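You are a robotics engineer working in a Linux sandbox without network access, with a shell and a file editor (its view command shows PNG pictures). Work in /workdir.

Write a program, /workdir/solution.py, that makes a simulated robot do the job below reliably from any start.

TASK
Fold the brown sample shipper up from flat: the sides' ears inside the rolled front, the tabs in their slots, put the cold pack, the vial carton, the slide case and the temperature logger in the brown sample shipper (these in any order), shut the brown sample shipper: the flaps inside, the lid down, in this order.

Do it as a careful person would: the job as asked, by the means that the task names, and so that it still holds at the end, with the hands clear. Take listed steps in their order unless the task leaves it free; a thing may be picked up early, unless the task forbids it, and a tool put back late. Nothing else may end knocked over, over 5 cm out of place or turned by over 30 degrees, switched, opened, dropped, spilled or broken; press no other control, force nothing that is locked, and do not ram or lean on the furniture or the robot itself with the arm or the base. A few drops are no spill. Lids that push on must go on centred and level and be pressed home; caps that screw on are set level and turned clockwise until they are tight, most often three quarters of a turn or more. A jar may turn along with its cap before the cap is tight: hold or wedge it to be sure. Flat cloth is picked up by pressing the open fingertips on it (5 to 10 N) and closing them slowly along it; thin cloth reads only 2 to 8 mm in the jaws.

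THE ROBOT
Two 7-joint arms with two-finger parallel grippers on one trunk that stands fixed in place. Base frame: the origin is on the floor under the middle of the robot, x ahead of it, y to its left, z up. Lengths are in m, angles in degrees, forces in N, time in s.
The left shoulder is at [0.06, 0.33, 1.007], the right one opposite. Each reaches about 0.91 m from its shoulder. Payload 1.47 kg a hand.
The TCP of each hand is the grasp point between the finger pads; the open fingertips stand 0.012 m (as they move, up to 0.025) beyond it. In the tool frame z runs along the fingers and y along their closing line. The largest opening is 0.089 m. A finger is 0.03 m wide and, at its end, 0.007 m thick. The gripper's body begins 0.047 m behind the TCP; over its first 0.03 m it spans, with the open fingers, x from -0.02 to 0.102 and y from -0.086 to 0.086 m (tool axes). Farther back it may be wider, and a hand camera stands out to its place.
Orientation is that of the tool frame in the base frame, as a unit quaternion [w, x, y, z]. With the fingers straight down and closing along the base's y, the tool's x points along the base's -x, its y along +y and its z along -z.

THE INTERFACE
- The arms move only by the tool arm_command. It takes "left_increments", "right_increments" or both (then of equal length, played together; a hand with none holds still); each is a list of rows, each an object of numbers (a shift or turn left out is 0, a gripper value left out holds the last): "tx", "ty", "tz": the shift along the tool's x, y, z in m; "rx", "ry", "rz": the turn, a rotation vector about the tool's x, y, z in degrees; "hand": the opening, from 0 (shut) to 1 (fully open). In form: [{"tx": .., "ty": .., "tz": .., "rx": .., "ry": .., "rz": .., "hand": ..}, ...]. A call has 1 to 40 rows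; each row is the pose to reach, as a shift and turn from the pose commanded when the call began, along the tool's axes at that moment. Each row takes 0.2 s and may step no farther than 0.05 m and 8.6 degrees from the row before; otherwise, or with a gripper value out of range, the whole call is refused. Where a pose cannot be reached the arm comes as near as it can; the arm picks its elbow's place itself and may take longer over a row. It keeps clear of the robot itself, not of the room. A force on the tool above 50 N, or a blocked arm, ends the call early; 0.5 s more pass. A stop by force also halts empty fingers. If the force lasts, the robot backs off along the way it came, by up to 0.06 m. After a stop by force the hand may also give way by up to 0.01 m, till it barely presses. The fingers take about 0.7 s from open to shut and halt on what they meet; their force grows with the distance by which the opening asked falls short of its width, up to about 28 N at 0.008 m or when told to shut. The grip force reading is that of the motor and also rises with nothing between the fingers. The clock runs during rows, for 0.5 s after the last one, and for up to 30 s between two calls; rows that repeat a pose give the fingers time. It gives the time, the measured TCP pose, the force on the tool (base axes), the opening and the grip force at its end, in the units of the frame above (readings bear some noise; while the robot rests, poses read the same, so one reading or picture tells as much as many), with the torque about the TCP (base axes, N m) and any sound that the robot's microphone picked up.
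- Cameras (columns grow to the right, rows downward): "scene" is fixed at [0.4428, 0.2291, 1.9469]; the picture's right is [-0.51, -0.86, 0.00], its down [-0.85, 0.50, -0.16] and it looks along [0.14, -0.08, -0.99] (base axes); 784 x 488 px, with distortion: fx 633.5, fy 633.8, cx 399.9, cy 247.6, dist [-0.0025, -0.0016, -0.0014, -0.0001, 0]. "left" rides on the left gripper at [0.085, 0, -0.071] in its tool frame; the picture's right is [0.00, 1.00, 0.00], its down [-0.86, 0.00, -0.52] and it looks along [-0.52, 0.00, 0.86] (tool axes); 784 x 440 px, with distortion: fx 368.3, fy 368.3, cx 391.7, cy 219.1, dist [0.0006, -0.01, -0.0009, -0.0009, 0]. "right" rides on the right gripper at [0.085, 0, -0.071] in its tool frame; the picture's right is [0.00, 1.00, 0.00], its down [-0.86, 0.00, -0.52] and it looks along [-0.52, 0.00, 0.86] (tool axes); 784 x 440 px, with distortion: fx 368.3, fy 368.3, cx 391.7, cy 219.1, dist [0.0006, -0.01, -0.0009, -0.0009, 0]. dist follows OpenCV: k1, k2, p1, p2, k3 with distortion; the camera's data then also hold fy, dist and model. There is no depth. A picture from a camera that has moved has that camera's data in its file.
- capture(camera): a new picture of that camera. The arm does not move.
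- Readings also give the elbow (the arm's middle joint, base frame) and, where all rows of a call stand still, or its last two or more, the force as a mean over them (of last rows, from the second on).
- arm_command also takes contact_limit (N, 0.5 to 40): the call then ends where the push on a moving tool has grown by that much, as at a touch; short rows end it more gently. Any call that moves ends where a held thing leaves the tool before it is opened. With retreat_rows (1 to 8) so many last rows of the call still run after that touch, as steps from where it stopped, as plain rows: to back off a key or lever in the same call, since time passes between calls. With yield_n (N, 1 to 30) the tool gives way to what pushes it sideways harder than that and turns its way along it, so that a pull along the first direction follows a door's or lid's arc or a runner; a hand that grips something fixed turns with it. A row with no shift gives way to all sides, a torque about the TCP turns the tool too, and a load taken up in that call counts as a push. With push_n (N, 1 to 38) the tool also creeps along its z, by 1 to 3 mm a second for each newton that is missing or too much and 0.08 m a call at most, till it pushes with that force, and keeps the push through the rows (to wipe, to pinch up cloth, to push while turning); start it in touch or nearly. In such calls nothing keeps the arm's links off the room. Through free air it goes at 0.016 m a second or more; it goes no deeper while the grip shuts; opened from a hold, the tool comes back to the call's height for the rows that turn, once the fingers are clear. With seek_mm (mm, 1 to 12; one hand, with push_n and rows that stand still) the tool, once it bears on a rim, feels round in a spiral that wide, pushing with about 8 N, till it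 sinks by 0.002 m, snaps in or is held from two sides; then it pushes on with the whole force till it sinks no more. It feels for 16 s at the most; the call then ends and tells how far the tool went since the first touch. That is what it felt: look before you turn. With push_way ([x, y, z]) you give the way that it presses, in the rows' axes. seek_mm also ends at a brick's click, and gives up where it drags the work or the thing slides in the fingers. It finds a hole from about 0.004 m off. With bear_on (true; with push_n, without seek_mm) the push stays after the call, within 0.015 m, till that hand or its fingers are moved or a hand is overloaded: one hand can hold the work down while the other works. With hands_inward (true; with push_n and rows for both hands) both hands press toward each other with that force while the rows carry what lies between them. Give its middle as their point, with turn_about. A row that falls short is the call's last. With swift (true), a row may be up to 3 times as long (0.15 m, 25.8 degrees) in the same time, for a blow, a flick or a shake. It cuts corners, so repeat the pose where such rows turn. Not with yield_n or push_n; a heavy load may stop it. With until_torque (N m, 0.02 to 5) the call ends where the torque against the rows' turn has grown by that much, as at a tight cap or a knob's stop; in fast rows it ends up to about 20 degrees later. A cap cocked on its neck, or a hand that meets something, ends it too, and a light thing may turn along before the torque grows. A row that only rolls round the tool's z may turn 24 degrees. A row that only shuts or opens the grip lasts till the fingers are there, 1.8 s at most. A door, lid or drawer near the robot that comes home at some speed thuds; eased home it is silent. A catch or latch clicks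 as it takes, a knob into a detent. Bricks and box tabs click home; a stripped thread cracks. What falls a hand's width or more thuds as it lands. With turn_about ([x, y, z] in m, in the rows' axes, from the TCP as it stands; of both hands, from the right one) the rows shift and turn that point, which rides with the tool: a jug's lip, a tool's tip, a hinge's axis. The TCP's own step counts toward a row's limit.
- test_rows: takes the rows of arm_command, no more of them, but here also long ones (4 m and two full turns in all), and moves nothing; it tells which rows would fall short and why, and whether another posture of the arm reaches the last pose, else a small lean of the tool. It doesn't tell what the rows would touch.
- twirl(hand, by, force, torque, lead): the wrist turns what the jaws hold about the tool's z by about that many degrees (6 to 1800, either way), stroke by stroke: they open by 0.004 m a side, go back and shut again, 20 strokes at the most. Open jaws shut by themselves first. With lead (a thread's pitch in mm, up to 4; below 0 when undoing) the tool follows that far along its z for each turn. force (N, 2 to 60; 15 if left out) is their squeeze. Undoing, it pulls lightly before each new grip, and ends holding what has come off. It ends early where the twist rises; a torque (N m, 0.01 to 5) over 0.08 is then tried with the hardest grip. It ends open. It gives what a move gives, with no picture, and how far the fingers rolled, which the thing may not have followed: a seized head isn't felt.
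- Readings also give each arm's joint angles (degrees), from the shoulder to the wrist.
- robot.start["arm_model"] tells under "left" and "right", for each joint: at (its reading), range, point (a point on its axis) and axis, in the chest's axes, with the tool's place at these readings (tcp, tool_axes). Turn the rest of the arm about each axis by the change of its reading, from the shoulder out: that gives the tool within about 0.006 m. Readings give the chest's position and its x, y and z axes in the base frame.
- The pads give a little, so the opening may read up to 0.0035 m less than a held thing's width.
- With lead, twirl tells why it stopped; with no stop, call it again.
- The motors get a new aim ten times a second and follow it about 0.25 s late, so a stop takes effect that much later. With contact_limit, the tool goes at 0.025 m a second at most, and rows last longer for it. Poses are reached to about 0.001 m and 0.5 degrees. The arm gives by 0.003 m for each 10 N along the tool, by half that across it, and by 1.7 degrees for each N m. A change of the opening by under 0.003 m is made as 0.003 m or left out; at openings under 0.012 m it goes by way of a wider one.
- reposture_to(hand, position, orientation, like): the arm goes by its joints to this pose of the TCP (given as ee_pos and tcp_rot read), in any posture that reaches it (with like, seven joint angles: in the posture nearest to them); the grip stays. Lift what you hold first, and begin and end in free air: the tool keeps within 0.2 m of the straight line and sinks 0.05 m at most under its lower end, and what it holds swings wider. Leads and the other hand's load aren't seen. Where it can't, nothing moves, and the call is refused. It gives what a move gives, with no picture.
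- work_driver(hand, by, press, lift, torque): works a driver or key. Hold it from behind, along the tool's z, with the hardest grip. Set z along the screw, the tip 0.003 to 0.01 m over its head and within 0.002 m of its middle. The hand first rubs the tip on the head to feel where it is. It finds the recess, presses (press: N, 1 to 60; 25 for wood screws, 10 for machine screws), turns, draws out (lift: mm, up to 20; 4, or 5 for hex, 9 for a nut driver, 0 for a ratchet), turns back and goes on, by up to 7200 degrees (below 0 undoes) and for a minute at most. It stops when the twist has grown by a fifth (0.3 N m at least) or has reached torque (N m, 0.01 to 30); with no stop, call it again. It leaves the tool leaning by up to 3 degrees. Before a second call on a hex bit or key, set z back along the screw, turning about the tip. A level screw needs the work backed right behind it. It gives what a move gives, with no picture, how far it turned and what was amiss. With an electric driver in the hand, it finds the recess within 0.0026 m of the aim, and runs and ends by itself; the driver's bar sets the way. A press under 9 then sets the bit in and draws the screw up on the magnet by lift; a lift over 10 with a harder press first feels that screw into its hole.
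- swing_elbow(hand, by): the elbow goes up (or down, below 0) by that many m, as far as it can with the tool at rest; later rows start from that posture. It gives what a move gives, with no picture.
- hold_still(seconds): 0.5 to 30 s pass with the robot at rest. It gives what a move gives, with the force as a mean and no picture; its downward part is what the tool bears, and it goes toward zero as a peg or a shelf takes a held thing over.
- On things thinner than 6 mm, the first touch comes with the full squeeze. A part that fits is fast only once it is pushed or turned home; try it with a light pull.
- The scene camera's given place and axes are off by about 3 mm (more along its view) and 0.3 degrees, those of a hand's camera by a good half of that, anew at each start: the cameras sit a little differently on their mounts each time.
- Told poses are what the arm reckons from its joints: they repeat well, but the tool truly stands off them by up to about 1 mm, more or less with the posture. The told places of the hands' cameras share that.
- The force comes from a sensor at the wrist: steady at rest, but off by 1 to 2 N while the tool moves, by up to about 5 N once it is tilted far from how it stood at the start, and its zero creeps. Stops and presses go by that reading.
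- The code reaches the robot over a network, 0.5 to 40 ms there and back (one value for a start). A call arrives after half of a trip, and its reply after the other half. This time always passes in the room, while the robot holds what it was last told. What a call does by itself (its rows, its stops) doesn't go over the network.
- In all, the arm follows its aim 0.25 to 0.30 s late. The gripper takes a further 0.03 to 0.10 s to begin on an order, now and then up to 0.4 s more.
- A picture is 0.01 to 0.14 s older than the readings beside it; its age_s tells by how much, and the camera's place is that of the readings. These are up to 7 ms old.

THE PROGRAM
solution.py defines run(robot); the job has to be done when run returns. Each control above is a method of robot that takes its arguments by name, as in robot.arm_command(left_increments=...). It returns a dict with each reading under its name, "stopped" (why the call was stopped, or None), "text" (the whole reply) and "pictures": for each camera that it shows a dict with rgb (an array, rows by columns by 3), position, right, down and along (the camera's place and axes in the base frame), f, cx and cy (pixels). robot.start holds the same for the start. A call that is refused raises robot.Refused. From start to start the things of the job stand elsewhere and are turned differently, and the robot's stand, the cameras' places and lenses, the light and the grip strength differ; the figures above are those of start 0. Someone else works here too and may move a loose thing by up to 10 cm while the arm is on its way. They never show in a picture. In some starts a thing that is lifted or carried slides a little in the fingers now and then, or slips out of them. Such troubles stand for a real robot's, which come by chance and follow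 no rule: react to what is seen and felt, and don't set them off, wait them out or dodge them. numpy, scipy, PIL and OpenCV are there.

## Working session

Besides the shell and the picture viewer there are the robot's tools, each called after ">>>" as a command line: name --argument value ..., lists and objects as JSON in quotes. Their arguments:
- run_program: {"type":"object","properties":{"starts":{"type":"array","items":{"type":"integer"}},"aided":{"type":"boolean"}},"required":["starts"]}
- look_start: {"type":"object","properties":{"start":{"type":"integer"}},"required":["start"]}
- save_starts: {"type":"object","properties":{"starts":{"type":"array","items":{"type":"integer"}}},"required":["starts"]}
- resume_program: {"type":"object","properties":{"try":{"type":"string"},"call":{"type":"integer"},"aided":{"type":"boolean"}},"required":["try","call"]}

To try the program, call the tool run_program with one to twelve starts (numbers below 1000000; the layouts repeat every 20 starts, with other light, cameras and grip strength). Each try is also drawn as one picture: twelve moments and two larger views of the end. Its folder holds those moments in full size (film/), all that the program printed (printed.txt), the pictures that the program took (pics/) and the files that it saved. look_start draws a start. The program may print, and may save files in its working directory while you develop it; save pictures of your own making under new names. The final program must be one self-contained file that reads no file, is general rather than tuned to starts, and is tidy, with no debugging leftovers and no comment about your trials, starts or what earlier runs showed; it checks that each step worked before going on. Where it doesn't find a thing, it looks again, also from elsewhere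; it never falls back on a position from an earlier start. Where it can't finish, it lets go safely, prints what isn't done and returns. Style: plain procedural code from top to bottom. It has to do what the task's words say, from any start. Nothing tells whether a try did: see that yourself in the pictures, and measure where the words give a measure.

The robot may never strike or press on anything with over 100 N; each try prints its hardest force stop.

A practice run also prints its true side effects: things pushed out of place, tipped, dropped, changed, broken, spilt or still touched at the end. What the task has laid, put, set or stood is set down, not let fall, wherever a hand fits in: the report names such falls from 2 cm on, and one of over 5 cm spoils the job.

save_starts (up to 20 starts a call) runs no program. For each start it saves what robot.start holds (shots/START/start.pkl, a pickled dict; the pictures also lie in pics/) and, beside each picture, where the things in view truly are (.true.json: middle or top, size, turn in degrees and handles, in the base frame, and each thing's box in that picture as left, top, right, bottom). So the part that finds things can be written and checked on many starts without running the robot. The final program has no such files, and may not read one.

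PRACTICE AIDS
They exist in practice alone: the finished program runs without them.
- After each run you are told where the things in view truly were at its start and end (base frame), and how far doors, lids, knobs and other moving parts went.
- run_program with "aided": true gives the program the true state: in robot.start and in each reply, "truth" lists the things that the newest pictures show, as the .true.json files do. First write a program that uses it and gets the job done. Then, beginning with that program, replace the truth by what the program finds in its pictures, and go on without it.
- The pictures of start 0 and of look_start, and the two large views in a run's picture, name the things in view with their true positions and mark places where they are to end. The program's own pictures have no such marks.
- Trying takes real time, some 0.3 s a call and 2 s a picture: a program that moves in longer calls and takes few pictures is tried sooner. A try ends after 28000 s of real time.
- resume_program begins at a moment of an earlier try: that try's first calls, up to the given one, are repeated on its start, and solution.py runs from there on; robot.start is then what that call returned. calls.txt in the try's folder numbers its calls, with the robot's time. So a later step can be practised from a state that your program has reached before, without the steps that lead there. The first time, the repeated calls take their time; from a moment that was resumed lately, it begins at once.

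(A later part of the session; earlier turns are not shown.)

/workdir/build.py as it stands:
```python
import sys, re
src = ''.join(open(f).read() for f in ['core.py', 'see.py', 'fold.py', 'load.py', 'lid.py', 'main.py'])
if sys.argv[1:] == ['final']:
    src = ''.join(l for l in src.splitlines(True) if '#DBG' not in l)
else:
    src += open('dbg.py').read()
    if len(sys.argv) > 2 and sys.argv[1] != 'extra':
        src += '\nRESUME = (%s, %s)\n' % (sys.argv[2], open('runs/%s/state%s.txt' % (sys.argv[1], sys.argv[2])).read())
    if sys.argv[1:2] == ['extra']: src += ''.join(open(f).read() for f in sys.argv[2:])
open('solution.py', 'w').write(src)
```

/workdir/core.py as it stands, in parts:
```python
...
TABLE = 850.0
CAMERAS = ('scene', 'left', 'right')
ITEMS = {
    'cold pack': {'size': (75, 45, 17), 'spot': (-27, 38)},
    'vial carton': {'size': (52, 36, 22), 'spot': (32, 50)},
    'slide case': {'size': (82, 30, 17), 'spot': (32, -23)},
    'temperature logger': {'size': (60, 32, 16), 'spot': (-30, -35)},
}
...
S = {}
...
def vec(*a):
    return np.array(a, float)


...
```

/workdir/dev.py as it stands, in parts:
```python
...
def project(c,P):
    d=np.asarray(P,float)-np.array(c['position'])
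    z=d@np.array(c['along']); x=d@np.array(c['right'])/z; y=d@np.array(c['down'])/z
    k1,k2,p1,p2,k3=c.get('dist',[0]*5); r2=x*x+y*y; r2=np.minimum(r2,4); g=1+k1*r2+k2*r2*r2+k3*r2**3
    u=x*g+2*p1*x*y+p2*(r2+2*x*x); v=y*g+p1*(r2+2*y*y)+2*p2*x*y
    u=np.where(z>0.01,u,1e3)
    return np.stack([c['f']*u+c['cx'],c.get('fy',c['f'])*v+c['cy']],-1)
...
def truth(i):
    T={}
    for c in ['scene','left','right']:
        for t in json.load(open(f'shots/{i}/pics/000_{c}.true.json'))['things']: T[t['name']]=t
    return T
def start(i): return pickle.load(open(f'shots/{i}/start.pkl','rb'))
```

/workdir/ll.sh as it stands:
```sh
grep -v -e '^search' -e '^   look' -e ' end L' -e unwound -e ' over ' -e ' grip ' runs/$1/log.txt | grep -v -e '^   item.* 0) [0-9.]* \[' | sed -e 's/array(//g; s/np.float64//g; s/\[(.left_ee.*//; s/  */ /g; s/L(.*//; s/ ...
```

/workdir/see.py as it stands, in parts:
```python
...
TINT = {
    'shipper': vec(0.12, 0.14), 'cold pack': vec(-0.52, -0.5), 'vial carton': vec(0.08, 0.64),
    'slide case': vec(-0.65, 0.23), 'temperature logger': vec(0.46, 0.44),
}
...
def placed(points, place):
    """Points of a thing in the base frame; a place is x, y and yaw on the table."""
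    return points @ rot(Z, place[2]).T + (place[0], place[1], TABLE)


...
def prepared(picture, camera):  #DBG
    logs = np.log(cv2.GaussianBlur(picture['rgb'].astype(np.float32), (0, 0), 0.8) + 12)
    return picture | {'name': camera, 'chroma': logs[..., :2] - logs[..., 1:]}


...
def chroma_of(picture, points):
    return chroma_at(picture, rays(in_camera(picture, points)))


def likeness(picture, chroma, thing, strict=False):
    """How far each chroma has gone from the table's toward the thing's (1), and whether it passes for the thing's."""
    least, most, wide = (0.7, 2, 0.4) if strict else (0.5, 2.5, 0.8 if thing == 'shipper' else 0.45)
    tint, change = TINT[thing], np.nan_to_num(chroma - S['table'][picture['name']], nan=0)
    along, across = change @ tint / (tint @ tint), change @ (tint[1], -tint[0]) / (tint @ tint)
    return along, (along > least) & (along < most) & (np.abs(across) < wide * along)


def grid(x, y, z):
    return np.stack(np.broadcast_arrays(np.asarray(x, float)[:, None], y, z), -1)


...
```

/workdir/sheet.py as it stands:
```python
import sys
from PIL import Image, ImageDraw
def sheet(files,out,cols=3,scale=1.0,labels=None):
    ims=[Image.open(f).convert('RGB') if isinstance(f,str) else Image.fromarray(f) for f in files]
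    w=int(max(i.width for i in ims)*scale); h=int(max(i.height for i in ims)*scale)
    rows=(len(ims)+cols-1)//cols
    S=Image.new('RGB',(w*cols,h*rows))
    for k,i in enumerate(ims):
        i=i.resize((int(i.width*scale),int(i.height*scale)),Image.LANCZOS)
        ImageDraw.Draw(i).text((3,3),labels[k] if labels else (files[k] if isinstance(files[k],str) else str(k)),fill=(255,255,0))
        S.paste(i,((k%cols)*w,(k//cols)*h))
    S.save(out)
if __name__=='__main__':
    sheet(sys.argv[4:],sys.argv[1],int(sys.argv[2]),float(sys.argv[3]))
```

```bash
cd /workdir && cat > cs.py <<'E'
# colour statistics over saved starts
import sys, dev, os, pickle
exec(''.join(open(f).read() for f in ['core.py', 'see.py', 'fold.py', 'load.py', 'lid.py']))
np.set_printoptions(precision=2, suppress=True, linewidth=200)
rows = []
for i in sorted(map(int, os.listdir('shots'))):
    T, P = dev.truth(i), dev.start(i)['pictures']
    if 'brown sample shipper' not in T: continue
    S.update(mount={c: np.zeros(6) for c in CAMERAS}, table={}, folds={})
    pl = lambda n: vec(T[n]['centre'][0] * 1000, T[n]['centre'][1] * 1000, T[n]['yaw'])
    for c in CAMERAS:
        p = prepared(P[c], c)
        t0 = S['table'][c] = np.nanmedian(chroma_of(p, grid(np.arange(500, 800, 5), np.arange(-400, 600, 5), TABLE)), (0, 1))
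        ch = chroma_of(p, placed(grid(np.arange(-55, 56, 5), np.arange(-170, 320, 5), 3), pl('brown sample shipper')))
        card = likeness(p, ch, 'shipper')[1]
        if card.sum() < 100: rows.append((i, c, 'nocard', np.isfinite(ch[..., 0]).sum())); continue
        d = np.median(ch[card], 0) - t0; tint = TINT['shipper']
        rows.append((i, c, 'shipper', d @ tint / (tint @ tint), d @ (tint[1], -tint[0]) / (tint @ tint), np.median(p['rgb'])))
        S['table'][c] = np.median(ch[card], 0) - tint
        for n in ITEMS:
            if n not in T: continue
            L, Wd, H = ITEMS[n]['size']
            pts = placed(grid(np.arange(-L / 2 + 5, L / 2 - 4, 1.), vec(-0.37 * Wd, 0.37 * Wd), H), pl(n))
            ch = chroma_of(p, pts); a, alike = likeness(p, ch, n); tint = TINT[n]
            d = np.median(ch.reshape(-1, 2), 0) - S['table'][c]
            if np.isfinite(d).all() and np.linalg.norm(d) > 0.3: rows.append((i, c, n, d @ tint / (tint @ tint), d @ (tint[1], -tint[0]) / (tint @ tint), alike.mean()))
for c in ('scene', 'hand'):
    for n in ['shipper'] + list(ITEMS):
        R = [r for r in rows if r[2] == n and (r[1] == 'scene') == (c == 'scene')]
        A = np.array([r[3:] for r in R]); q = A[:, 1] / A[:, 0]
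        print(c, n, len(A), 'along', np.percentile(A[:, 0], [0, 5, 50, 95, 100]), 'ratio', np.percentile(q, [0, 5, 50, 95, 100]), 'low', [(r[0], r[1][0], round(r[3], 2)) for r in sorted(R, key=lambda r: r[3])[:3]])
print([r for r in rows if r[2] == 'nocard' and r[3] > 400])
E
sleep 1; ls shots | wc -l
```

```text
92
```

```bash
cd /workdir && python3 cs.py 2>&1 | sed 's/np.float64//g; s/np.float32//g; s/np.int64//g'
```

```text
scene shipper 92 along [0.76 0.89 1.   1.31 1.74] ratio [-0.16 -0.1   0.01  0.06  0.09] low [(337, 's', (0.76)), (344, 's', (0.87)), (301, 's', (0.88))]
scene cold pack 77 along [0.42 0.5  0.85 0.98 1.  ] ratio [-0.19 -0.16 -0.05 -0.    0.01] low [(333, 's', (0.42)), (107, 's', (0.44)), (309, 's', (0.46))]
scene vial carton 75 along [0.47 0.53 0.85 0.98 1.02] ratio [-0.06 -0.02  0.01  0.04  0.05] low [(5, 's', (0.47)), (353, 's', (0.48)), (346, 's', (0.51))]
scene slide case 64 along [0.44 0.46 0.73 0.92 1.03] ratio [-0.09 -0.06  0.01  0.07  0.13] low [(306, 's', (0.44)), (14, 's', (0.45)), (308, 's', (0.45))]
scene temperature logger 59 along [0.47 0.55 0.81 1.01 1.05] ratio [-0.1  -0.04  0.05  0.15  0.26] low [(12, 's', (0.47)), (315, 's', (0.52)), (347, 's', (0.54))]
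hand shipper 180 along [0.76 0.9  0.97 1.03 1.05] ratio [-0.09 -0.05  0.    0.07  0.07] low [(337, 'r', (0.76)), (337, 'l', (0.84)), (339, 'r', (0.86))]
hand cold pack 150 along [0.44 0.53 0.98 1.07 1.11] ratio [-0.19 -0.12  0.01  0.04  0.06] low [(342, 'l', (0.44)), (0, 'l', (0.45)), (20, 'l', (0.46))]
hand vial carton 166 along [0.47 0.75 1.02 1.09 1.15] ratio [-0.25 -0.02  0.    0.03  0.05] low [(20, 'l', (0.47)), (309, 'r', (0.47)), (6, 'r', (0.52))]
hand slide case 156 along [0.49 0.6  1.   1.12 1.19] ratio [-0.1  -0.02  0.02  0.06  0.18] low [(329, 'l', (0.49)), (9, 'l', (0.49)), (7, 'l', (0.54))]
hand temperature logger 120 along [0.46 0.52 0.91 1.12 1.28] ratio [-0.19 -0.1  -0.01  0.14  0.28] low [(319, 'l', (0.46)), (335, 'r', (0.49)), (326, 'r', (0.49))]
[]
```

```bash
cd /workdir && cat >> cs.py <<'E'
print('high along', [(r[0], round(float(r[3]), 2)) for r in sorted((r for r in rows if r[2] == 'shipper'), key=lambda r: -r[3])[:8]])
B = []
for i in sorted(map(int, os.listdir('shots'))):
    T, P = dev.truth(i), dev.start(i)['pictures']
    if 'brown sample shipper' not in T: continue
    pl = vec(*(np.array(T['brown sample shipper']['centre'][:2]) * 1000), T['brown sample shipper']['yaw']); row = [i]
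    for c in CAMERAS:
        px = dev.project(P[c], placed(grid(np.arange(-55, 56, 5), np.arange(-170, 320, 5), 3), pl) / 1000).astype(np.float32)
        v = cv2.remap(P[c]['rgb'].astype(np.float32), px[..., 0], px[..., 1], cv2.INTER_NEAREST, borderValue=(np.nan,) * 3).reshape(-1, 3)
        v = v[np.isfinite(v[:, 0])]; v = v[v[:, 0] > v[:, 2] * 1.15]
        row.append(int(np.median(v[:, 0])) if len(v) > 50 else -1)
    row.append(round(P['scene']['f'] / (P['scene']['position'][2] - 0.85))); row.append(np.round(P['scene']['position'], 2).tolist())
    B.append(row)
for k, nm in ((1, 'scene'), (2, 'left'), (3, 'right'), (4, 'px/m')):
    s = sorted((r for r in B if r[k] > 0), key=lambda r: r[k]); print(nm, [(r[0], r[k]) for r in s[:5]], [(r[0], r[k]) for r in s[-5:]])
A = np.array([r[5] for r in B]); print(A.min(0), A.max(0), [(B[i][0], B[i][5]) for i in {*A.argmin(0), *A.argmax(0)}])
E
python3 cs.py 2>&1 | tail -6; python3 sheet.py v/odd.png 3 0.55 shots/337/pics/000_scene.png shots/337/pics/000_right.png shots/339/pics/000_scene.png shots/344/pics/000_scene.png shots/333/pics/000_scene.png shots/306/pics/000_scene.png
```

```text
high along [(2, 1.74), (172, 1.63), (315, 1.54), (313, 1.43), (318, 1.37), (352, 1.26), (354, 1.18), (303, 1.14)]
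scene [(318, 102), (313, 107), (150, 109), (342, 110), (12, 111)] [(41, 166), (346, 168), (344, 173), (358, 176), (348, 203)]
left [(319, 119), (352, 120), (19, 122), (337, 122), (303, 124)] [(85, 188), (346, 188), (345, 189), (304, 191), (309, 203)]
right [(350, 106), (310, 117), (60, 122), (325, 124), (333, 124)] [(323, 185), (15, 189), (353, 193), (332, 195), (85, 207)]
px/m [(19, 362), (350, 397), (329, 400), (323, 413), (150, 417)] [(18, 666), (310, 666), (342, 671), (9, 674), (357, 698)]
[-0.02 -0.37  1.79] [0.82 0.56 2.26] [(1, [0.82, 0.09, 1.82]), (346, [0.52, 0.56, 2.17]), (352, [-0.02, 0.07, 1.87]), (20, [0.35, -0.37, 2.06]), (323, [0.34, 0.12, 2.26]), (357, [0.8, 0.06, 1.79])]
```

View /workdir/v/odd.png

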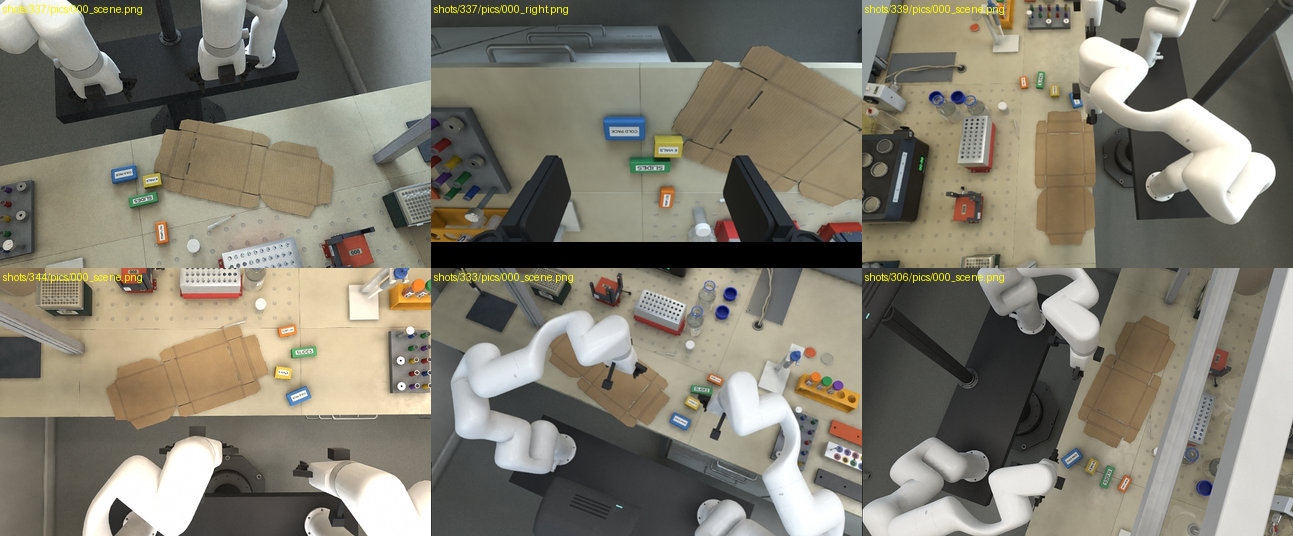

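```bash
cd /workdir && python3 build.py
```

```text
(no output)
```

>>> run_program --starts '[216,337,348,309,350,352,346,357,323,315]' --aided true

```text
start 216: the program ran to its end; ended at 817 s after 524 calls; force stops 0; side effects: none; picture: runs/064_start216/film.png
truly, at the start (base frame, m): brown sample shipper middle [0.471, 0.171, 0.851], turned -19.0 degrees; cold pack middle [0.423, -0.175, 0.858], turned -69.0 degrees; brown sample shipper inside top [0.471, 0.172, 0.853], turned -19.0 degrees; vial carton middle [0.379, -0.051, 0.861], turned -177.0 degrees; slide case middle [0.525, -0.076, 0.858], turned -90.0 degrees; temperature logger middle [0.632, -0.096, 0.858], turned 160.0 degrees; brown sample shipper inner wall middle [0.418, 0.014, 0.851], turned to 0.0 degrees (shut 90.0, open 0.0); brown sample shipper wall top middle [0.426, 0.038, 0.851], turned to 0.0 degrees (shut 90.0, open 0.0); brown sample shipper front wall middle [0.434, 0.062, 0.851], turned to -0.0 degrees (shut 90.0, open 0.0); brown sample shipper left side middle [0.377, 0.202, 0.851], turned to 0.0 degrees (shut 90.0, open 0.0); brown sample shipper right front ear middle [0.527, 0.028, 0.851], turned to -0.0 degrees (shut 90.0, open 0.0); brown sample shipper left front ear middle [0.34, 0.092, 0.851], turned to -0.0 degrees (shut 90.0, open 0.0); brown sample shipper left back ear middle [0.413, 0.31, 0.851], turned to 0.0 degrees (shut 90.0, open 0.0); brown sample shipper back wall middle [0.507, 0.279, 0.851], turned to -0.0 degrees (shut 90.0, open 0.0); sample pot cap middle [0.669, 0.004, 0.901], turned -90.0 degrees; thumb nut middle [0.401, -0.453, 0.876], turned -90.0 degrees
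truly, at the end (base frame, m): brown sample shipper middle [0.468, -0.109, 0.851], turned -1.0 degrees; brown sample shipper inside top [0.468, -0.108, 0.853], turned -1.0 degrees; thumb nut middle [0.401, -0.453, 0.876], turned -90.0 degrees; brown sample shipper wall top middle [0.466, -0.198, 0.896], turned to 91.8 degrees (shut 90.0, open 0.0); brown sample shipper left front ear middle [0.418, -0.197, 0.874], turned to 89.6 degrees (shut 90.0, open 0.0); purple vial middle [0.401, -0.495, 0.876], turned -90.0 degrees; brown sample shipper front wall middle [0.466, -0.201, 0.874], turned to 89.4 degrees (shut 90.0, open 0.0); brown sample shipper inner wall middle [0.466, -0.194, 0.874], turned to 87.3 degrees (shut 90.0, open 0.0); thumb nut middle [0.485, -0.453, 0.876], turned -90.0 degrees; brown sample shipper lid flap middle [0.466, -0.187, 0.873], turned to 99.8 degrees (shut 90.0, open 0.0); red vial middle [0.443, -0.495, 0.876], turned -90.0 degrees; thermometer middle [0.569, -0.453, 0.904], turned -90.0 degrees; yellow vial middle [0.485, -0.495, 0.876], turned -90.0 degrees; brown sample shipper left side middle [0.391, -0.108, 0.874], turned to 89.3 degrees (shut 90.0, open 0.0); brown sample shipper left lid wing middle [0.395, -0.106, 0.876], turned to 87.5 degrees (shut 90.0, open 0.0); blue vial middle [0.443, -0.537, 0.876], turned -90.0 degrees
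truly, parts that move: brown sample shipper inner wall turns from 90 (shut) to 0 (open) degrees: 0 at the start, 0 to 137 on the way, 87.3 at the end; brown sample shipper wall top turns from 90 (shut) to 0 (open) degrees: 0 at the start, -0.2 to 93.9 on the way, 91.8 at the end; brown sample shipper front wall turns from 90 (shut) to 0 (open) degrees: -0 at the start, -0.1 to 90.8 on the way, 89.4 at the end; brown sample shipper left side turns from 90 (shut) to 0 (open) degrees: 0 at the start, 0 to 140.7 on the way, 89.3 at the end; brown sample shipper right front ear turns from 90 (shut) to 0 (open) degrees: -0 at the start, -1.3 to 161.6 on the way, 89.6 at the end; brown sample shipper left front ear turns from 90 (shut) to 0 (open) degrees: -0 at the start, -13.1 to 163.1 on the way, 89.6 at the end; brown sample shipper left back ear turns from 90 (shut) to 0 (open) degrees: 0 at the start, -13.1 to 161.2 on the way, 91.3 at the end; brown sample shipper back wall turns from 90 (shut) to 0 (open) degrees: -0 at the start, -1.9 to 6.2 on the way, 6.2 at the end
The shipper is folded, loaded and shut.

start 337: the program ran to its end; ended at 782 s after 523 calls; force stops 0; side effects: none; picture: runs/064_start337/film.png
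truly, at the start (base frame, m): brown sample shipper middle [0.489, 0.071, 0.851], turned -25.0 degrees; cold pack middle [0.471, -0.214, 0.858], turned -90.0 degrees; brown sample shipper inside top [0.49, 0.073, 0.853], turned -25.0 degrees; vial carton middle [0.51, -0.134, 0.861], turned -91.0 degrees; slide case middle [0.559, -0.167, 0.858], turned -89.0 degrees; temperature logger middle [0.662, -0.128, 0.858], turned 178.0 degrees; brown sample shipper left side middle [0.399, 0.112, 0.851], turned to 0.0 degrees (shut 90.0, open 0.0); brown sample shipper inner wall middle [0.42, -0.079, 0.851], turned to 0.0 degrees (shut 90.0, open 0.0); brown sample shipper wall top middle [0.431, -0.056, 0.851], turned to -0.0 degrees (shut 90.0, open 0.0); brown sample shipper left front ear middle [0.351, 0.006, 0.851], turned to -0.0 degrees (shut 90.0, open 0.0); brown sample shipper front wall middle [0.442, -0.033, 0.851], turned to -0.0 degrees (shut 90.0, open 0.0); brown sample shipper left back ear middle [0.446, 0.216, 0.851], turned to 0.0 degrees (shut 90.0, open 0.0); brown sample shipper right front ear middle [0.531, -0.076, 0.852], turned to 0.0 degrees (shut 90.0, open 0.0); brown sample shipper back wall middle [0.537, 0.175, 0.851], turned to 0.0 degrees (shut 90.0, open 0.0); brown sample shipper right side middle [0.579, 0.03, 0.851], turned to 0.0 degrees (shut 90.0, open 0.0); brown sample shipper left lid wing middle [0.502, 0.314, 0.851], turned to 0.0 degrees (shut 90.0, open 0.0)
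truly, at the end (base frame, m): brown sample shipper middle [0.489, -0.106, 0.851], turned 0.0 degrees; brown sample shipper inside top [0.489, -0.105, 0.853], turned 0.0 degrees; brown sample shipper left front ear middle [0.441, -0.195, 0.874], turned to 89.6 degrees (shut 90.0, open 0.0); brown sample shipper wall top middle [0.489, -0.195, 0.896], turned to 91.5 degrees (shut 90.0, open 0.0); brown sample shipper front wall middle [0.489, -0.198, 0.874], turned to 89.4 degrees (shut 90.0, open 0.0); thumb nut middle [0.451, -0.503, 0.876], turned -90.0 degrees; brown sample shipper inner wall middle [0.489, -0.191, 0.874], turned to 87.6 degrees (shut 90.0, open 0.0); brown sample shipper lid flap middle [0.489, -0.184, 0.874], turned to 100.6 degrees (shut 90.0, open 0.0); brown sample shipper left side middle [0.412, -0.106, 0.874], turned to 89.3 degrees (shut 90.0, open 0.0); brown sample shipper left lid wing middle [0.416, -0.104, 0.876], turned to 87.5 degrees (shut 90.0, open 0.0); purple vial middle [0.451, -0.545, 0.876], turned -90.0 degrees; brown sample shipper lid middle [0.489, -0.102, 0.894], turned to 91.0 degrees (shut 90.0, open 0.0); thumb nut middle [0.535, -0.503, 0.876], turned -90.0 degrees; red vial middle [0.493, -0.545, 0.876], turned -90.0 degrees; yellow vial middle [0.535, -0.545, 0.876], turned -90.0 degrees; thermometer middle [0.619, -0.503, 0.904], turned -90.0 degrees
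truly, parts that move: brown sample shipper left side turns from 90 (shut) to 0 (open) degrees: 0 at the start, 0 to 141.1 on the way, 89.3 at the end; brown sample shipper inner wall turns from 90 (shut) to 0 (open) degrees: 0 at the start, 0 to 139.7 on the way, 87.6 at the end; brown sample shipper wall top turns from 90 (shut) to 0 (open) degrees: -0 at the start, -0.1 to 93.7 on the way, 91.5 at the end; brown sample shipper left front ear turns from 90 (shut) to 0 (open) degrees: -0 at the start, -13.8 to 164.8 on the way, 89.6 at the end; brown sample shipper front wall turns from 90 (shut) to 0 (open) degrees: -0 at the start, -0.1 to 90.8 on the way, 89.4 at the end; brown sample shipper left back ear turns from 90 (shut) to 0 (open) degrees: 0 at the start, -13.8 to 161.3 on the way, 91.3 at the end; brown sample shipper right front ear turns from 90 (shut) to 0 (open) degrees: 0 at the start, -1.7 to 160 on the way, 89.6 at the end; brown sample shipper back wall turns from 90 (shut) to 0 (open) degrees: 0 at the start, -1.9 to 5.9 on the way, 5.9 at the end
The shipper is folded, loaded and shut.

start 348: the program ran to its end; ended at 847 s after 566 calls; force stops 0; side effects: none; picture: runs/064_start348/film.png
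truly, at the start (base frame, m): brown sample shipper middle [0.405, 0.064, 0.851], turned -29.0 degrees; cold pack middle [0.331, -0.214, 0.858], turned -138.0 degrees; brown sample shipper inside top [0.406, 0.066, 0.853], turned -29.0 degrees; vial carton middle [0.414, -0.198, 0.861], turned -83.0 degrees; slide case middle [0.469, -0.238, 0.858], turned 87.0 degrees; temperature logger middle [0.551, -0.178, 0.858], turned 162.0 degrees; brown sample shipper left side middle [0.318, 0.112, 0.851], turned to 0.0 degrees (shut 90.0, open 0.0); brown sample shipper back wall middle [0.46, 0.164, 0.851], turned to -0.0 degrees (shut 90.0, open 0.0); brown sample shipper front wall middle [0.351, -0.036, 0.851], turned to -0.0 degrees (shut 90.0, open 0.0); brown sample shipper right side middle [0.492, 0.016, 0.851], turned to 0.0 degrees (shut 90.0, open 0.0); brown sample shipper left back ear middle [0.373, 0.211, 0.851], turned to 0.0 degrees (shut 90.0, open 0.0); brown sample shipper left front ear middle [0.262, 0.009, 0.851], turned to -0.0 degrees (shut 90.0, open 0.0); brown sample shipper wall top middle [0.338, -0.059, 0.851], turned to 0.0 degrees (shut 90.0, open 0.0); brown sample shipper right back ear middle [0.547, 0.116, 0.851], turned to 0.0 degrees (shut 90.0, open 0.0); brown sample shipper inner wall middle [0.326, -0.081, 0.851], turned to 0.0 degrees (shut 90.0, open 0.0); brown sample shipper right front ear middle [0.436, -0.086, 0.851], turned to -0.0 degrees (shut 90.0, open 0.0)
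truly, at the end (base frame, m): brown sample shipper middle [0.4, -0.103, 0.851], turned -2.0 degrees; brown sample shipper inside top [0.4, -0.101, 0.853], turned -2.0 degrees; brown sample shipper wall top middle [0.397, -0.191, 0.896], turned to 91.3 degrees (shut 90.0, open 0.0); brown sample shipper left front ear middle [0.349, -0.189, 0.874], turned to 89.6 degrees (shut 90.0, open 0.0); brown sample shipper front wall middle [0.397, -0.195, 0.874], turned to 89.4 degrees (shut 90.0, open 0.0); brown sample shipper inner wall middle [0.397, -0.188, 0.874], turned to 87.8 degrees (shut 90.0, open 0.0); brown sample shipper lid middle [0.401, -0.098, 0.893], turned to 91.8 degrees (shut 90.0, open 0.0); brown sample shipper left side middle [0.324, -0.1, 0.874], turned to 89.4 degrees (shut 90.0, open 0.0); brown sample shipper left lid wing middle [0.328, -0.098, 0.875], turned to 87.6 degrees (shut 90.0, open 0.0); fresh pipette tip middle [0.622, 0.43, 0.912], turned -90.0 degrees; hand pipette middle [0.64, -0.5, 0.985], turned -90.0 degrees; brown sample shipper right lid wing middle [0.473, -0.103, 0.875], turned to 87.5 degrees (shut 90.0, open 0.0); brown sample shipper right side middle [0.477, -0.106, 0.874], turned to 89.4 degrees (shut 90.0, open 0.0); thumb nut middle [0.351, -0.603, 0.876], turned -90.0 degrees; fresh pipette tip middle [0.622, 0.449, 0.912], turned -90.0 degrees; fresh pipette tip middle [0.622, 0.468, 0.912], turned -90.0 degrees
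truly, parts that move: brown sample shipper left side turns from 90 (shut) to 0 (open) degrees: 0 at the start, 0 to 139.6 on the way, 89.4 at the end; brown sample shipper back wall turns from 90 (shut) to 0 (open) degrees: -0 at the start, -2 to 1.4 on the way, -2 at the end; brown sample shipper front wall turns from 90 (shut) to 0 (open) degrees: -0 at the start, -0.1 to 90.8 on the way, 89.4 at the end; brown sample shipper right side turns from 90 (shut) to 0 (open) degrees: 0 at the start, 0 to 136.3 on the way, 89.4 at the end; brown sample shipper left back ear turns from 90 (shut) to 0 (open) degrees: 0 at the start, -10.8 to 161.9 on the way, 91.2 at the end; brown sample shipper left front ear turns from 90 (shut) to 0 (open) degrees: -0 at the start, -10.8 to 163 on the way, 89.6 at the end; brown sample shipper wall top turns from 90 (shut) to 0 (open) degrees: 0 at the start, 0 to 93.4 on the way, 91.3 at the end; brown sample shipper right back ear turns from 90 (shut) to 0 (open) degrees: 0 at the start, -3.8 to 160.3 on the way, 90.5 at the end
Trouble: the inner wall jams.
Trouble: stopped in row 8 (right hand): the held thing left the tool; the commanded pose is now the measured one.
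The shipper is folded, loaded and shut.

start 309: the program ran to its end; ended at 608 s after 372 calls; force stops 0; side effects: none; picture: runs/064_start309/film.png
truly, at the start (base frame, m): brown sample shipper middle [0.517, 0.077, 0.851], turned -4.0 degrees; cold pack middle [0.42, -0.233, 0.858], turned -79.0 degrees; brown sample shipper inside top [0.517, 0.079, 0.853], turned -4.0 degrees; vial carton middle [0.508, -0.18, 0.861], turned -87.0 degrees; slide case middle [0.57, -0.205, 0.858], turned -102.0 degrees; temperature logger middle [0.661, -0.187, 0.858], turned -73.0 degrees; brown sample shipper left side middle [0.418, 0.084, 0.851], turned to 0.0 degrees (shut 90.0, open 0.0); brown sample shipper left back ear middle [0.426, 0.197, 0.851], turned to 0.0 degrees (shut 90.0, open 0.0); brown sample shipper left front ear middle [0.41, -0.033, 0.851], turned to -0.0 degrees (shut 90.0, open 0.0); brown sample shipper back wall middle [0.524, 0.191, 0.851], turned to -0.0 degrees (shut 90.0, open 0.0); brown sample shipper front wall middle [0.509, -0.037, 0.851], turned to -0.0 degrees (shut 90.0, open 0.0); brown sample shipper wall top middle [0.507, -0.063, 0.851], turned to 0.0 degrees (shut 90.0, open 0.0); brown sample shipper inner wall middle [0.505, -0.088, 0.851], turned to 0.0 degrees (shut 90.0, open 0.0); brown sample shipper left lid wing middle [0.443, 0.309, 0.851], turned to 0.0 degrees (shut 90.0, open 0.0); brown sample shipper right side middle [0.616, 0.07, 0.851], turned to 0.0 degrees (shut 90.0, open 0.0); brown sample shipper lid middle [0.532, 0.3, 0.851], turned to 0.0 degrees (shut 90.0, open 0.0)
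truly, at the end (base frame, m): brown sample shipper middle [0.517, 0.085, 0.851], turned -7.0 degrees; cold pack middle [0.42, -0.233, 0.858], turned -79.0 degrees; brown sample shipper inside top [0.517, 0.087, 0.853], turned -7.0 degrees; vial carton middle [0.508, -0.18, 0.861], turned -87.0 degrees; slide case middle [0.57, -0.205, 0.858], turned -102.0 degrees; temperature logger middle [0.661, -0.187, 0.858], turned -73.0 degrees; brown sample shipper left lid wing middle [0.455, 0.32, 0.851], turned to 0.0 degrees (shut 90.0, open 0.0); brown sample shipper left back ear middle [0.477, 0.178, 0.874], turned to 91.4 degrees (shut 90.0, open 0.0); brown sample shipper lid middle [0.543, 0.307, 0.851], turned to -0.0 degrees (shut 90.0, open 0.0); thumb nut middle [0.451, -0.553, 0.876], turned -90.0 degrees; brown sample shipper left side middle [0.441, 0.094, 0.874], turned to 89.7 degrees (shut 90.0, open 0.0); brown sample shipper back wall middle [0.531, 0.199, 0.851], turned to 0.0 degrees (shut 90.0, open 0.0); brown sample shipper lid flap middle [0.556, 0.411, 0.852], turned to 0.0 degrees (shut 90.0, open 0.0); purple vial middle [0.451, -0.595, 0.876], turned -90.0 degrees; brown sample shipper right back ear middle [0.578, 0.166, 0.874], turned to 91.2 degrees (shut 90.0, open 0.0); thumb nut middle [0.535, -0.553, 0.876], turned -90.0 degrees
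truly, parts that move: brown sample shipper left side turns from 90 (shut) to 0 (open) degrees: 0 at the start, 0 to 138.6 on the way, 89.7 at the end; brown sample shipper left back ear turns from 90 (shut) to 0 (open) degrees: 0 at the start, -8.6 to 161.2 on the way, 91.4 at the end; brown sample shipper left front ear turns from 90 (shut) to 0 (open) degrees: -0 at the start, -8.6 to 163 on the way, 89.6 at the end; brown sample shipper back wall turns from 90 (shut) to 0 (open) degrees: -0 at the start, -0.9 to 0.4 on the way, 0 at the end; brown sample shipper front wall turns from 90 (shut) to 0 (open) degrees: -0 at the start, -0.1 to 90.7 on the way, 89.4 at the end; brown sample shipper wall top turns from 90 (shut) to 0 (open) degrees: 0 at the start, 0 to 94.2 on the way, 92.6 at the end; brown sample shipper inner wall turns from 90 (shut) to 0 (open) degrees: 0 at the start, 0 to 136.9 on the way, 86.5 at the end; brown sample shipper left lid wing turns from 90 (shut) to 0 (open) degrees: 0 at the start, 0 to 0 on the way, 0 at the end
Trouble: the temperature logger is not under the hand.
Trouble: the temperature logger is not under the hand.
Trouble: the temperature logger is not under the hand.
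Trouble: the temperature logger is not under the hand.
Trouble: the temperature logger is not under the hand.
Trouble: the temperature logger is not under the hand.
Trouble: the temperature logger is not under the hand.
Trouble: the temperature logger is not under the hand.
Trouble: the temperature logger is not under the hand.
Trouble: the temperature logger is not under the hand.
Trouble: the temperature logger is not under the hand.
Trouble: the temperature logger is not under the hand.
Not done: put the items in; make room for the lid; crease the near wing; crease the far wing; crease the flap; make room for the hands; tuck the flaps in and shut the lid.

start 350: the program ran to its end; ended at 820 s after 537 calls; force stops 0; side effects: none; picture: runs/064_start350/film.png
truly, at the start (base frame, m): brown sample shipper middle [0.552, 0.216, 0.851], turned 2.0 degrees; cold pack middle [0.538, -0.117, 0.858], turned -98.0 degrees; brown sample shipper inside top [0.552, 0.217, 0.853], turned 2.0 degrees; vial carton middle [0.509, -0.025, 0.861], turned -105.0 degrees; slide case middle [0.629, -0.059, 0.858], turned -72.0 degrees; temperature logger middle [0.701, -0.03, 0.858], turned -115.0 degrees; brown sample shipper left side middle [0.453, 0.212, 0.851], turned to 0.0 degrees (shut 90.0, open 0.0); brown sample shipper left front ear middle [0.458, 0.095, 0.851], turned to -0.0 degrees (shut 90.0, open 0.0); brown sample shipper inner wall middle [0.559, 0.05, 0.851], turned to 0.0 degrees (shut 90.0, open 0.0); brown sample shipper left back ear middle [0.449, 0.325, 0.851], turned to 0.0 degrees (shut 90.0, open 0.0); brown sample shipper wall top middle [0.558, 0.076, 0.851], turned to 0.0 degrees (shut 90.0, open 0.0); brown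 sample shipper front wall middle [0.557, 0.102, 0.851], turned to -0.0 degrees (shut 90.0, open 0.0); brown sample shipper back wall middle [0.547, 0.33, 0.851], turned to -0.0 degrees (shut 90.0, open 0.0); brown sample shipper left lid wing middle [0.453, 0.438, 0.851], turned to 0.0 degrees (shut 90.0, open 0.0); thumb nut middle [0.501, -0.403, 0.876], turned -90.0 degrees; brown sample shipper right front ear middle [0.656, 0.103, 0.851], turned to -0.0 degrees (shut 90.0, open 0.0)
truly, at the end (base frame, m): brown sample shipper middle [0.546, -0.162, 0.851], turned 2.0 degrees; brown sample shipper inside top [0.546, -0.16, 0.853], turned 2.0 degrees; thumb nut middle [0.501, -0.403, 0.876], turned -90.0 degrees; brown sample shipper left front ear middle [0.501, -0.252, 0.874], turned to 89.6 degrees (shut 90.0, open 0.0); purple vial middle [0.501, -0.445, 0.876], turned -90.0 degrees; brown sample shipper wall top middle [0.549, -0.25, 0.896], turned to 92.1 degrees (shut 90.0, open 0.0); brown sample shipper left side middle [0.469, -0.164, 0.874], turned to 89.8 degrees (shut 90.0, open 0.0); brown sample shipper left lid wing middle [0.473, -0.162, 0.876], turned to 87.6 degrees (shut 90.0, open 0.0); brown sample shipper front wall middle [0.549, -0.253, 0.874], turned to 89.4 degrees (shut 90.0, open 0.0); brown sample shipper inner wall middle [0.549, -0.246, 0.874], turned to 87.0 degrees (shut 90.0, open 0.0); brown sample shipper lid flap middle [0.549, -0.24, 0.874], turned to 99.7 degrees (shut 90.0, open 0.0); red vial middle [0.543, -0.445, 0.876], turned -90.0 degrees; brown sample shipper lid middle [0.545, -0.157, 0.894], turned to 91.1 degrees (shut 90.0, open 0.0); thumb nut middle [0.585, -0.403, 0.876], turned -90.0 degrees; blue vial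 middle [0.543, -0.487, 0.876], turned -90.0 degrees; yellow vial middle [0.585, -0.445, 0.876], turned -90.0 degrees
truly, parts that move: brown sample shipper left side turns from 90 (shut) to 0 (open) degrees: 0 at the start, 0 to 137.4 on the way, 89.8 at the end; brown sample shipper left front ear turns from 90 (shut) to 0 (open) degrees: -0 at the start, -6.2 to 162.3 on the way, 89.6 at the end; brown sample shipper inner wall turns from 90 (shut) to 0 (open) degrees: 0 at the start, 0 to 140.1 on the way, 87 at the end; brown sample shipper left back ear turns from 90 (shut) to 0 (open) degrees: 0 at the start, -6.1 to 161.8 on the way, 91.5 at the end; brown sample shipper wall top turns from 90 (shut) to 0 (open) degrees: 0 at the start, 0 to 94.4 on the way, 92.1 at the end; brown sample shipper front wall turns from 90 (shut) to 0 (open) degrees: -0 at the start, -0.2 to 90.8 on the way, 89.4 at the end; brown sample shipper back wall turns from 90 (shut) to 0 (open) degrees: -0 at the start, -1.9 to 6.6 on the way, 6.6 at the end; brown sample shipper left lid wing turns from 90 (shut) to 0 (open) degrees: 0 at the start, 0 to 103.6 on the way, 87.6 at the end
The shipper is folded, loaded and shut.

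start 352: the program ran to its end; ended at 792 s after 532 calls; force stops 0; side effects: none; picture: runs/064_start352/film.png
truly, at the start (base frame, m): brown sample shipper middle [0.403, 0.091, 0.851], turned 12.0 degrees; cold pack middle [0.304, -0.131, 0.858], turned -91.0 degrees; brown sample shipper inside top [0.403, 0.092, 0.853], turned 12.0 degrees; vial carton middle [0.385, -0.157, 0.861], turned -99.0 degrees; slide case middle [0.476, -0.173, 0.858], turned -71.0 degrees; temperature logger middle [0.575, -0.211, 0.858], turned -84.0 degrees; brown sample shipper inner wall middle [0.439, -0.071, 0.851], turned to 0.0 degrees (shut 90.0, open 0.0); brown sample shipper wall top middle [0.433, -0.046, 0.851], turned to 0.0 degrees (shut 90.0, open 0.0); brown sample shipper left front ear middle [0.332, -0.045, 0.851], turned to -0.0 degrees (shut 90.0, open 0.0); sample pot cap middle [0.619, -0.096, 0.901], turned -90.0 degrees; brown sample shipper front wall middle [0.428, -0.021, 0.851], turned to -0.0 degrees (shut 90.0, open 0.0); sample pot middle [0.619, -0.096, 0.877], turned -90.0 degrees; brown sample shipper left side middle [0.306, 0.069, 0.851], turned to 0.0 degrees (shut 90.0, open 0.0); brown sample shipper back wall middle [0.379, 0.202, 0.851], turned to -0.0 degrees (shut 90.0, open 0.0); brown sample shipper left back ear middle [0.282, 0.18, 0.851], turned to 0.0 degrees (shut 90.0, open 0.0); brown sample shipper right side middle [0.5, 0.112, 0.851], turned to 0.0 degrees (shut 90.0, open 0.0)
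truly, at the end (base frame, m): brown sample shipper middle [0.396, -0.105, 0.851], turned -3.0 degrees; brown sample shipper inside top [0.396, -0.103, 0.853], turned -3.0 degrees; brown sample shipper wall top middle [0.392, -0.194, 0.896], turned to 91.7 degrees (shut 90.0, open 0.0); brown sample shipper front wall middle [0.392, -0.197, 0.874], turned to 89.4 degrees (shut 90.0, open 0.0); brown sample shipper inner wall middle [0.392, -0.19, 0.874], turned to 87.4 degrees (shut 90.0, open 0.0); brown sample shipper lid flap middle [0.393, -0.183, 0.874], turned to 100.6 degrees (shut 90.0, open 0.0); pipette plunger middle [0.64, -0.45, 1.096], slid to -0.0 (shut 0.0, open 0.014); brown sample shipper lid middle [0.397, -0.101, 0.894], turned to 91.0 degrees (shut 90.0, open 0.0); thumb nut middle [0.351, -0.553, 0.876], turned -90.0 degrees; brown sample shipper left lid wing middle [0.324, -0.1, 0.877], turned to 87.5 degrees (shut 90.0, open 0.0); brown sample shipper left side middle [0.32, -0.102, 0.874], turned to 89.3 degrees (shut 90.0, open 0.0); hand pipette middle [0.64, -0.45, 0.985], turned -90.0 degrees; thumb nut middle [0.435, -0.553, 0.876], turned -90.0 degrees; brown sample shipper right lid wing middle [0.469, -0.107, 0.877], turned to 87.5 degrees (shut 90.0, open 0.0); brown sample shipper right side middle [0.473, -0.109, 0.874], turned to 89.3 degrees (shut 90.0, open 0.0); purple vial middle [0.351, -0.595, 0.876], turned -90.0 degrees
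truly, parts that move: brown sample shipper inner wall turns from 90 (shut) to 0 (open) degrees: 0 at the start, 0 to 137.3 on the way, 87.4 at the end; brown sample shipper wall top turns from 90 (shut) to 0 (open) degrees: 0 at the start, 0 to 93.7 on the way, 91.7 at the end; brown sample shipper left front ear turns from 90 (shut) to 0 (open) degrees: -0 at the start, -7.1 to 163.3 on the way, 89.6 at the end; brown sample shipper front wall turns from 90 (shut) to 0 (open) degrees: -0 at the start, -0.2 to 90.8 on the way, 89.4 at the end; brown sample shipper left side turns from 90 (shut) to 0 (open) degrees: 0 at the start, 0 to 137.8 on the way, 89.3 at the end; brown sample shipper back wall turns from 90 (shut) to 0 (open) degrees: -0 at the start, -1.9 to 90.6 on the way, 90.6 at the end; brown sample shipper left back ear turns from 90 (shut) to 0 (open) degrees: 0 at the start, -7.1 to 161.6 on the way, 91.2 at the end; brown sample shipper right side turns from 90 (shut) to 0 (open) degrees: 0 at the start, 0 to 135.6 on the way, 89.3 at the end
Trouble: the fingers met something on the way to the temperature logger.
The shipper is folded, loaded and shut.

start 346: the program ran to its end; ended at 818 s after 547 calls; force stops 0; side effects: none; picture: runs/064_start346/film.png
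truly, at the start (base frame, m): brown sample shipper middle [0.526, 0.113, 0.851], turned -7.0 degrees; cold pack middle [0.429, -0.17, 0.858], turned 57.0 degrees; brown sample shipper inside top [0.526, 0.115, 0.853], turned -7.0 degrees; vial carton middle [0.509, -0.174, 0.861], turned -96.0 degrees; slide case middle [0.575, -0.192, 0.858], turned -93.0 degrees; temperature logger middle [0.644, -0.194, 0.858], turned -101.0 degrees; brown sample shipper left side middle [0.428, 0.125, 0.851], turned to 0.0 degrees (shut 90.0, open 0.0); brown sample shipper left front ear middle [0.414, 0.009, 0.851], turned to -0.0 degrees (shut 90.0, open 0.0); brown sample shipper left back ear middle [0.441, 0.238, 0.851], turned to 0.0 degrees (shut 90.0, open 0.0); brown sample shipper front wall middle [0.513, 0.0, 0.851], turned to -0.0 degrees (shut 90.0, open 0.0); brown sample shipper back wall middle [0.54, 0.227, 0.851], turned to -0.0 degrees (shut 90.0, open 0.0); brown sample shipper wall top middle [0.509, -0.026, 0.851], turned to 0.0 degrees (shut 90.0, open 0.0); brown sample shipper inner wall middle [0.506, -0.051, 0.851], turned to 0.0 degrees (shut 90.0, open 0.0); thumb nut middle [0.451, -0.503, 0.876], turned -90.0 degrees; brown sample shipper left lid wing middle [0.464, 0.349, 0.851], turned to 0.0 degrees (shut 90.0, open 0.0); brown sample shipper right side middle [0.625, 0.102, 0.851], turned to 0.0 degrees (shut 90.0, open 0.0)
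truly, at the end (base frame, m): brown sample shipper middle [0.522, -0.161, 0.851], turned 0.0 degrees; brown sample shipper inside top [0.522, -0.16, 0.853], turned 0.0 degrees; brown sample shipper left front ear middle [0.474, -0.25, 0.874], turned to 89.6 degrees (shut 90.0, open 0.0); brown sample shipper wall top middle [0.522, -0.25, 0.896], turned to 92.2 degrees (shut 90.0, open 0.0); brown sample shipper left side middle [0.446, -0.161, 0.874], turned to 90.7 degrees (shut 90.0, open 0.0); brown sample shipper front wall middle [0.522, -0.253, 0.874], turned to 89.4 degrees (shut 90.0, open 0.0); thumb nut middle [0.451, -0.503, 0.876], turned -90.0 degrees; brown sample shipper left lid wing middle [0.45, -0.159, 0.876], turned to 87.7 degrees (shut 90.0, open 0.0); brown sample shipper inner wall middle [0.522, -0.246, 0.874], turned to 86.9 degrees (shut 90.0, open 0.0); brown sample shipper lid flap middle [0.522, -0.239, 0.872], turned to 100.4 degrees (shut 90.0, open 0.0); brown sample shipper lid middle [0.522, -0.157, 0.893], turned to 91.6 degrees (shut 90.0, open 0.0); purple vial middle [0.451, -0.545, 0.876], turned -90.0 degrees; thumb nut middle [0.535, -0.503, 0.876], turned -90.0 degrees; red vial middle [0.493, -0.545, 0.876], turned -90.0 degrees; yellow vial middle [0.535, -0.545, 0.876], turned -90.0 degrees; thermometer middle [0.619, -0.503, 0.904], turned -90.0 degrees
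truly, parts that move: brown sample shipper left side turns from 90 (shut) to 0 (open) degrees: 0 at the start, 0 to 138.5 on the way, 90.7 at the end; brown sample shipper left front ear turns from 90 (shut) to 0 (open) degrees: -0 at the start, -8.5 to 163 on the way, 89.6 at the end; brown sample shipper left back ear turns from 90 (shut) to 0 (open) degrees: 0 at the start, -8.5 to 161.6 on the way, 91.7 at the end; brown sample shipper front wall turns from 90 (shut) to 0 (open) degrees: -0 at the start, -0.1 to 90.8 on the way, 89.4 at the end; brown sample shipper back wall turns from 90 (shut) to 0 (open) degrees: -0 at the start, -1.9 to 6.5 on the way, 6.5 at the end; brown sample shipper wall top turns from 90 (shut) to 0 (open) degrees: 0 at the start, 0 to 94.4 on the way, 92.2 at the end; brown sample shipper inner wall turns from 90 (shut) to 0 (open) degrees: 0 at the start, 0 to 140.8 on the way, 86.9 at the end; brown sample shipper left lid wing turns from 90 (shut) to 0 (open) degrees: 0 at the start, 0 to 112.3 on the way, 87.7 at the end
The shipper is folded, loaded and shut.

start 357: the program ran to its end; ended at 791 s after 518 calls; force stops 0; side effects: none; picture: runs/064_start357/film.png
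truly, at the start (base frame, m): brown sample shipper middle [0.489, 0.071, 0.851], turned -25.0 degrees; cold pack middle [0.471, -0.214, 0.858], turned -90.0 degrees; brown sample shipper inside top [0.49, 0.073, 0.853], turned -25.0 degrees; vial carton middle [0.51, -0.134, 0.861], turned -91.0 degrees; slide case middle [0.559, -0.167, 0.858], turned -89.0 degrees; temperature logger middle [0.662, -0.128, 0.858], turned 178.0 degrees; brown sample shipper left side middle [0.399, 0.112, 0.851], turned to 0.0 degrees (shut 90.0, open 0.0); brown sample shipper inner wall middle [0.42, -0.079, 0.851], turned to 0.0 degrees (shut 90.0, open 0.0); brown sample shipper left front ear middle [0.351, 0.006, 0.851], turned to -0.0 degrees (shut 90.0, open 0.0); brown sample shipper wall top middle [0.431, -0.056, 0.851], turned to -0.0 degrees (shut 90.0, open 0.0); brown sample shipper front wall middle [0.442, -0.033, 0.851], turned to -0.0 degrees (shut 90.0, open 0.0); brown sample shipper left back ear middle [0.446, 0.216, 0.851], turned to 0.0 degrees (shut 90.0, open 0.0); brown sample shipper right front ear middle [0.531, -0.076, 0.852], turned to 0.0 degrees (shut 90.0, open 0.0); brown sample shipper back wall middle [0.537, 0.175, 0.851], turned to 0.0 degrees (shut 90.0, open 0.0); brown sample shipper right side middle [0.579, 0.03, 0.851], turned to 0.0 degrees (shut 90.0, open 0.0); brown sample shipper right back ear middle [0.626, 0.134, 0.851], turned to 0.0 degrees (shut 90.0, open 0.0)
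truly, at the end (base frame, m): brown sample shipper middle [0.482, -0.105, 0.851], turned -1.0 degrees; brown sample shipper inside top [0.482, -0.104, 0.853], turned -1.0 degrees; brown sample shipper left front ear middle [0.433, -0.193, 0.874], turned to 89.6 degrees (shut 90.0, open 0.0); brown sample shipper wall top middle [0.481, -0.194, 0.896], turned to 92.5 degrees (shut 90.0, open 0.0); brown sample shipper front wall middle [0.481, -0.197, 0.874], turned to 89.4 degrees (shut 90.0, open 0.0); brown sample shipper inner wall middle [0.481, -0.19, 0.874], turned to 86.6 degrees (shut 90.0, open 0.0); thumb nut middle [0.451, -0.503, 0.876], turned -90.0 degrees; brown sample shipper lid flap middle [0.481, -0.183, 0.873], turned to 99.7 degrees (shut 90.0, open 0.0); brown sample shipper left side middle [0.405, -0.104, 0.874], turned to 89.4 degrees (shut 90.0, open 0.0); brown sample shipper left lid wing middle [0.409, -0.102, 0.876], turned to 87.6 degrees (shut 90.0, open 0.0); purple vial middle [0.451, -0.545, 0.876], turned -90.0 degrees; brown sample shipper lid middle [0.482, -0.101, 0.894], turned to 91.3 degrees (shut 90.0, open 0.0); thumb nut middle [0.535, -0.503, 0.876], turned -90.0 degrees; red vial middle [0.493, -0.545, 0.876], turned -90.0 degrees; yellow vial middle [0.535, -0.545, 0.876], turned -90.0 degrees; thermometer middle [0.619, -0.503, 0.904], turned -90.0 degrees
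truly, parts that move: brown sample shipper left side turns from 90 (shut) to 0 (open) degrees: 0 at the start, 0 to 140.2 on the way, 89.4 at the end; brown sample shipper inner wall turns from 90 (shut) to 0 (open) degrees: 0 at the start, 0 to 139 on the way, 86.6 at the end; brown sample shipper left front ear turns from 90 (shut) to 0 (open) degrees: -0 at the start, -12.1 to 164 on the way, 89.6 at the end; brown sample shipper wall top turns from 90 (shut) to 0 (open) degrees: -0 at the start, -0 to 94.5 on the way, 92.5 at the end; brown sample shipper front wall turns from 90 (shut) to 0 (open) degrees: -0 at the start, -0.2 to 90.8 on the way, 89.4 at the end; brown sample shipper left back ear turns from 90 (shut) to 0 (open) degrees: 0 at the start, -12 to 162.2 on the way, 92.1 at the end; brown sample shipper right front ear turns from 90 (shut) to 0 (open) degrees: 0 at the start, -0.2 to 158.7 on the way, 89.6 at the end; brown sample shipper back wall turns from 90 (shut) to 0 (open) degrees: 0 at the start, -1.9 to 5.9 on the way, 5.9 at the end
The shipper is folded, loaded and shut.

start 323: the program ran to its end; ended at 810 s after 536 calls; force stops 0; side effects: none; picture: runs/064_start323/film.png
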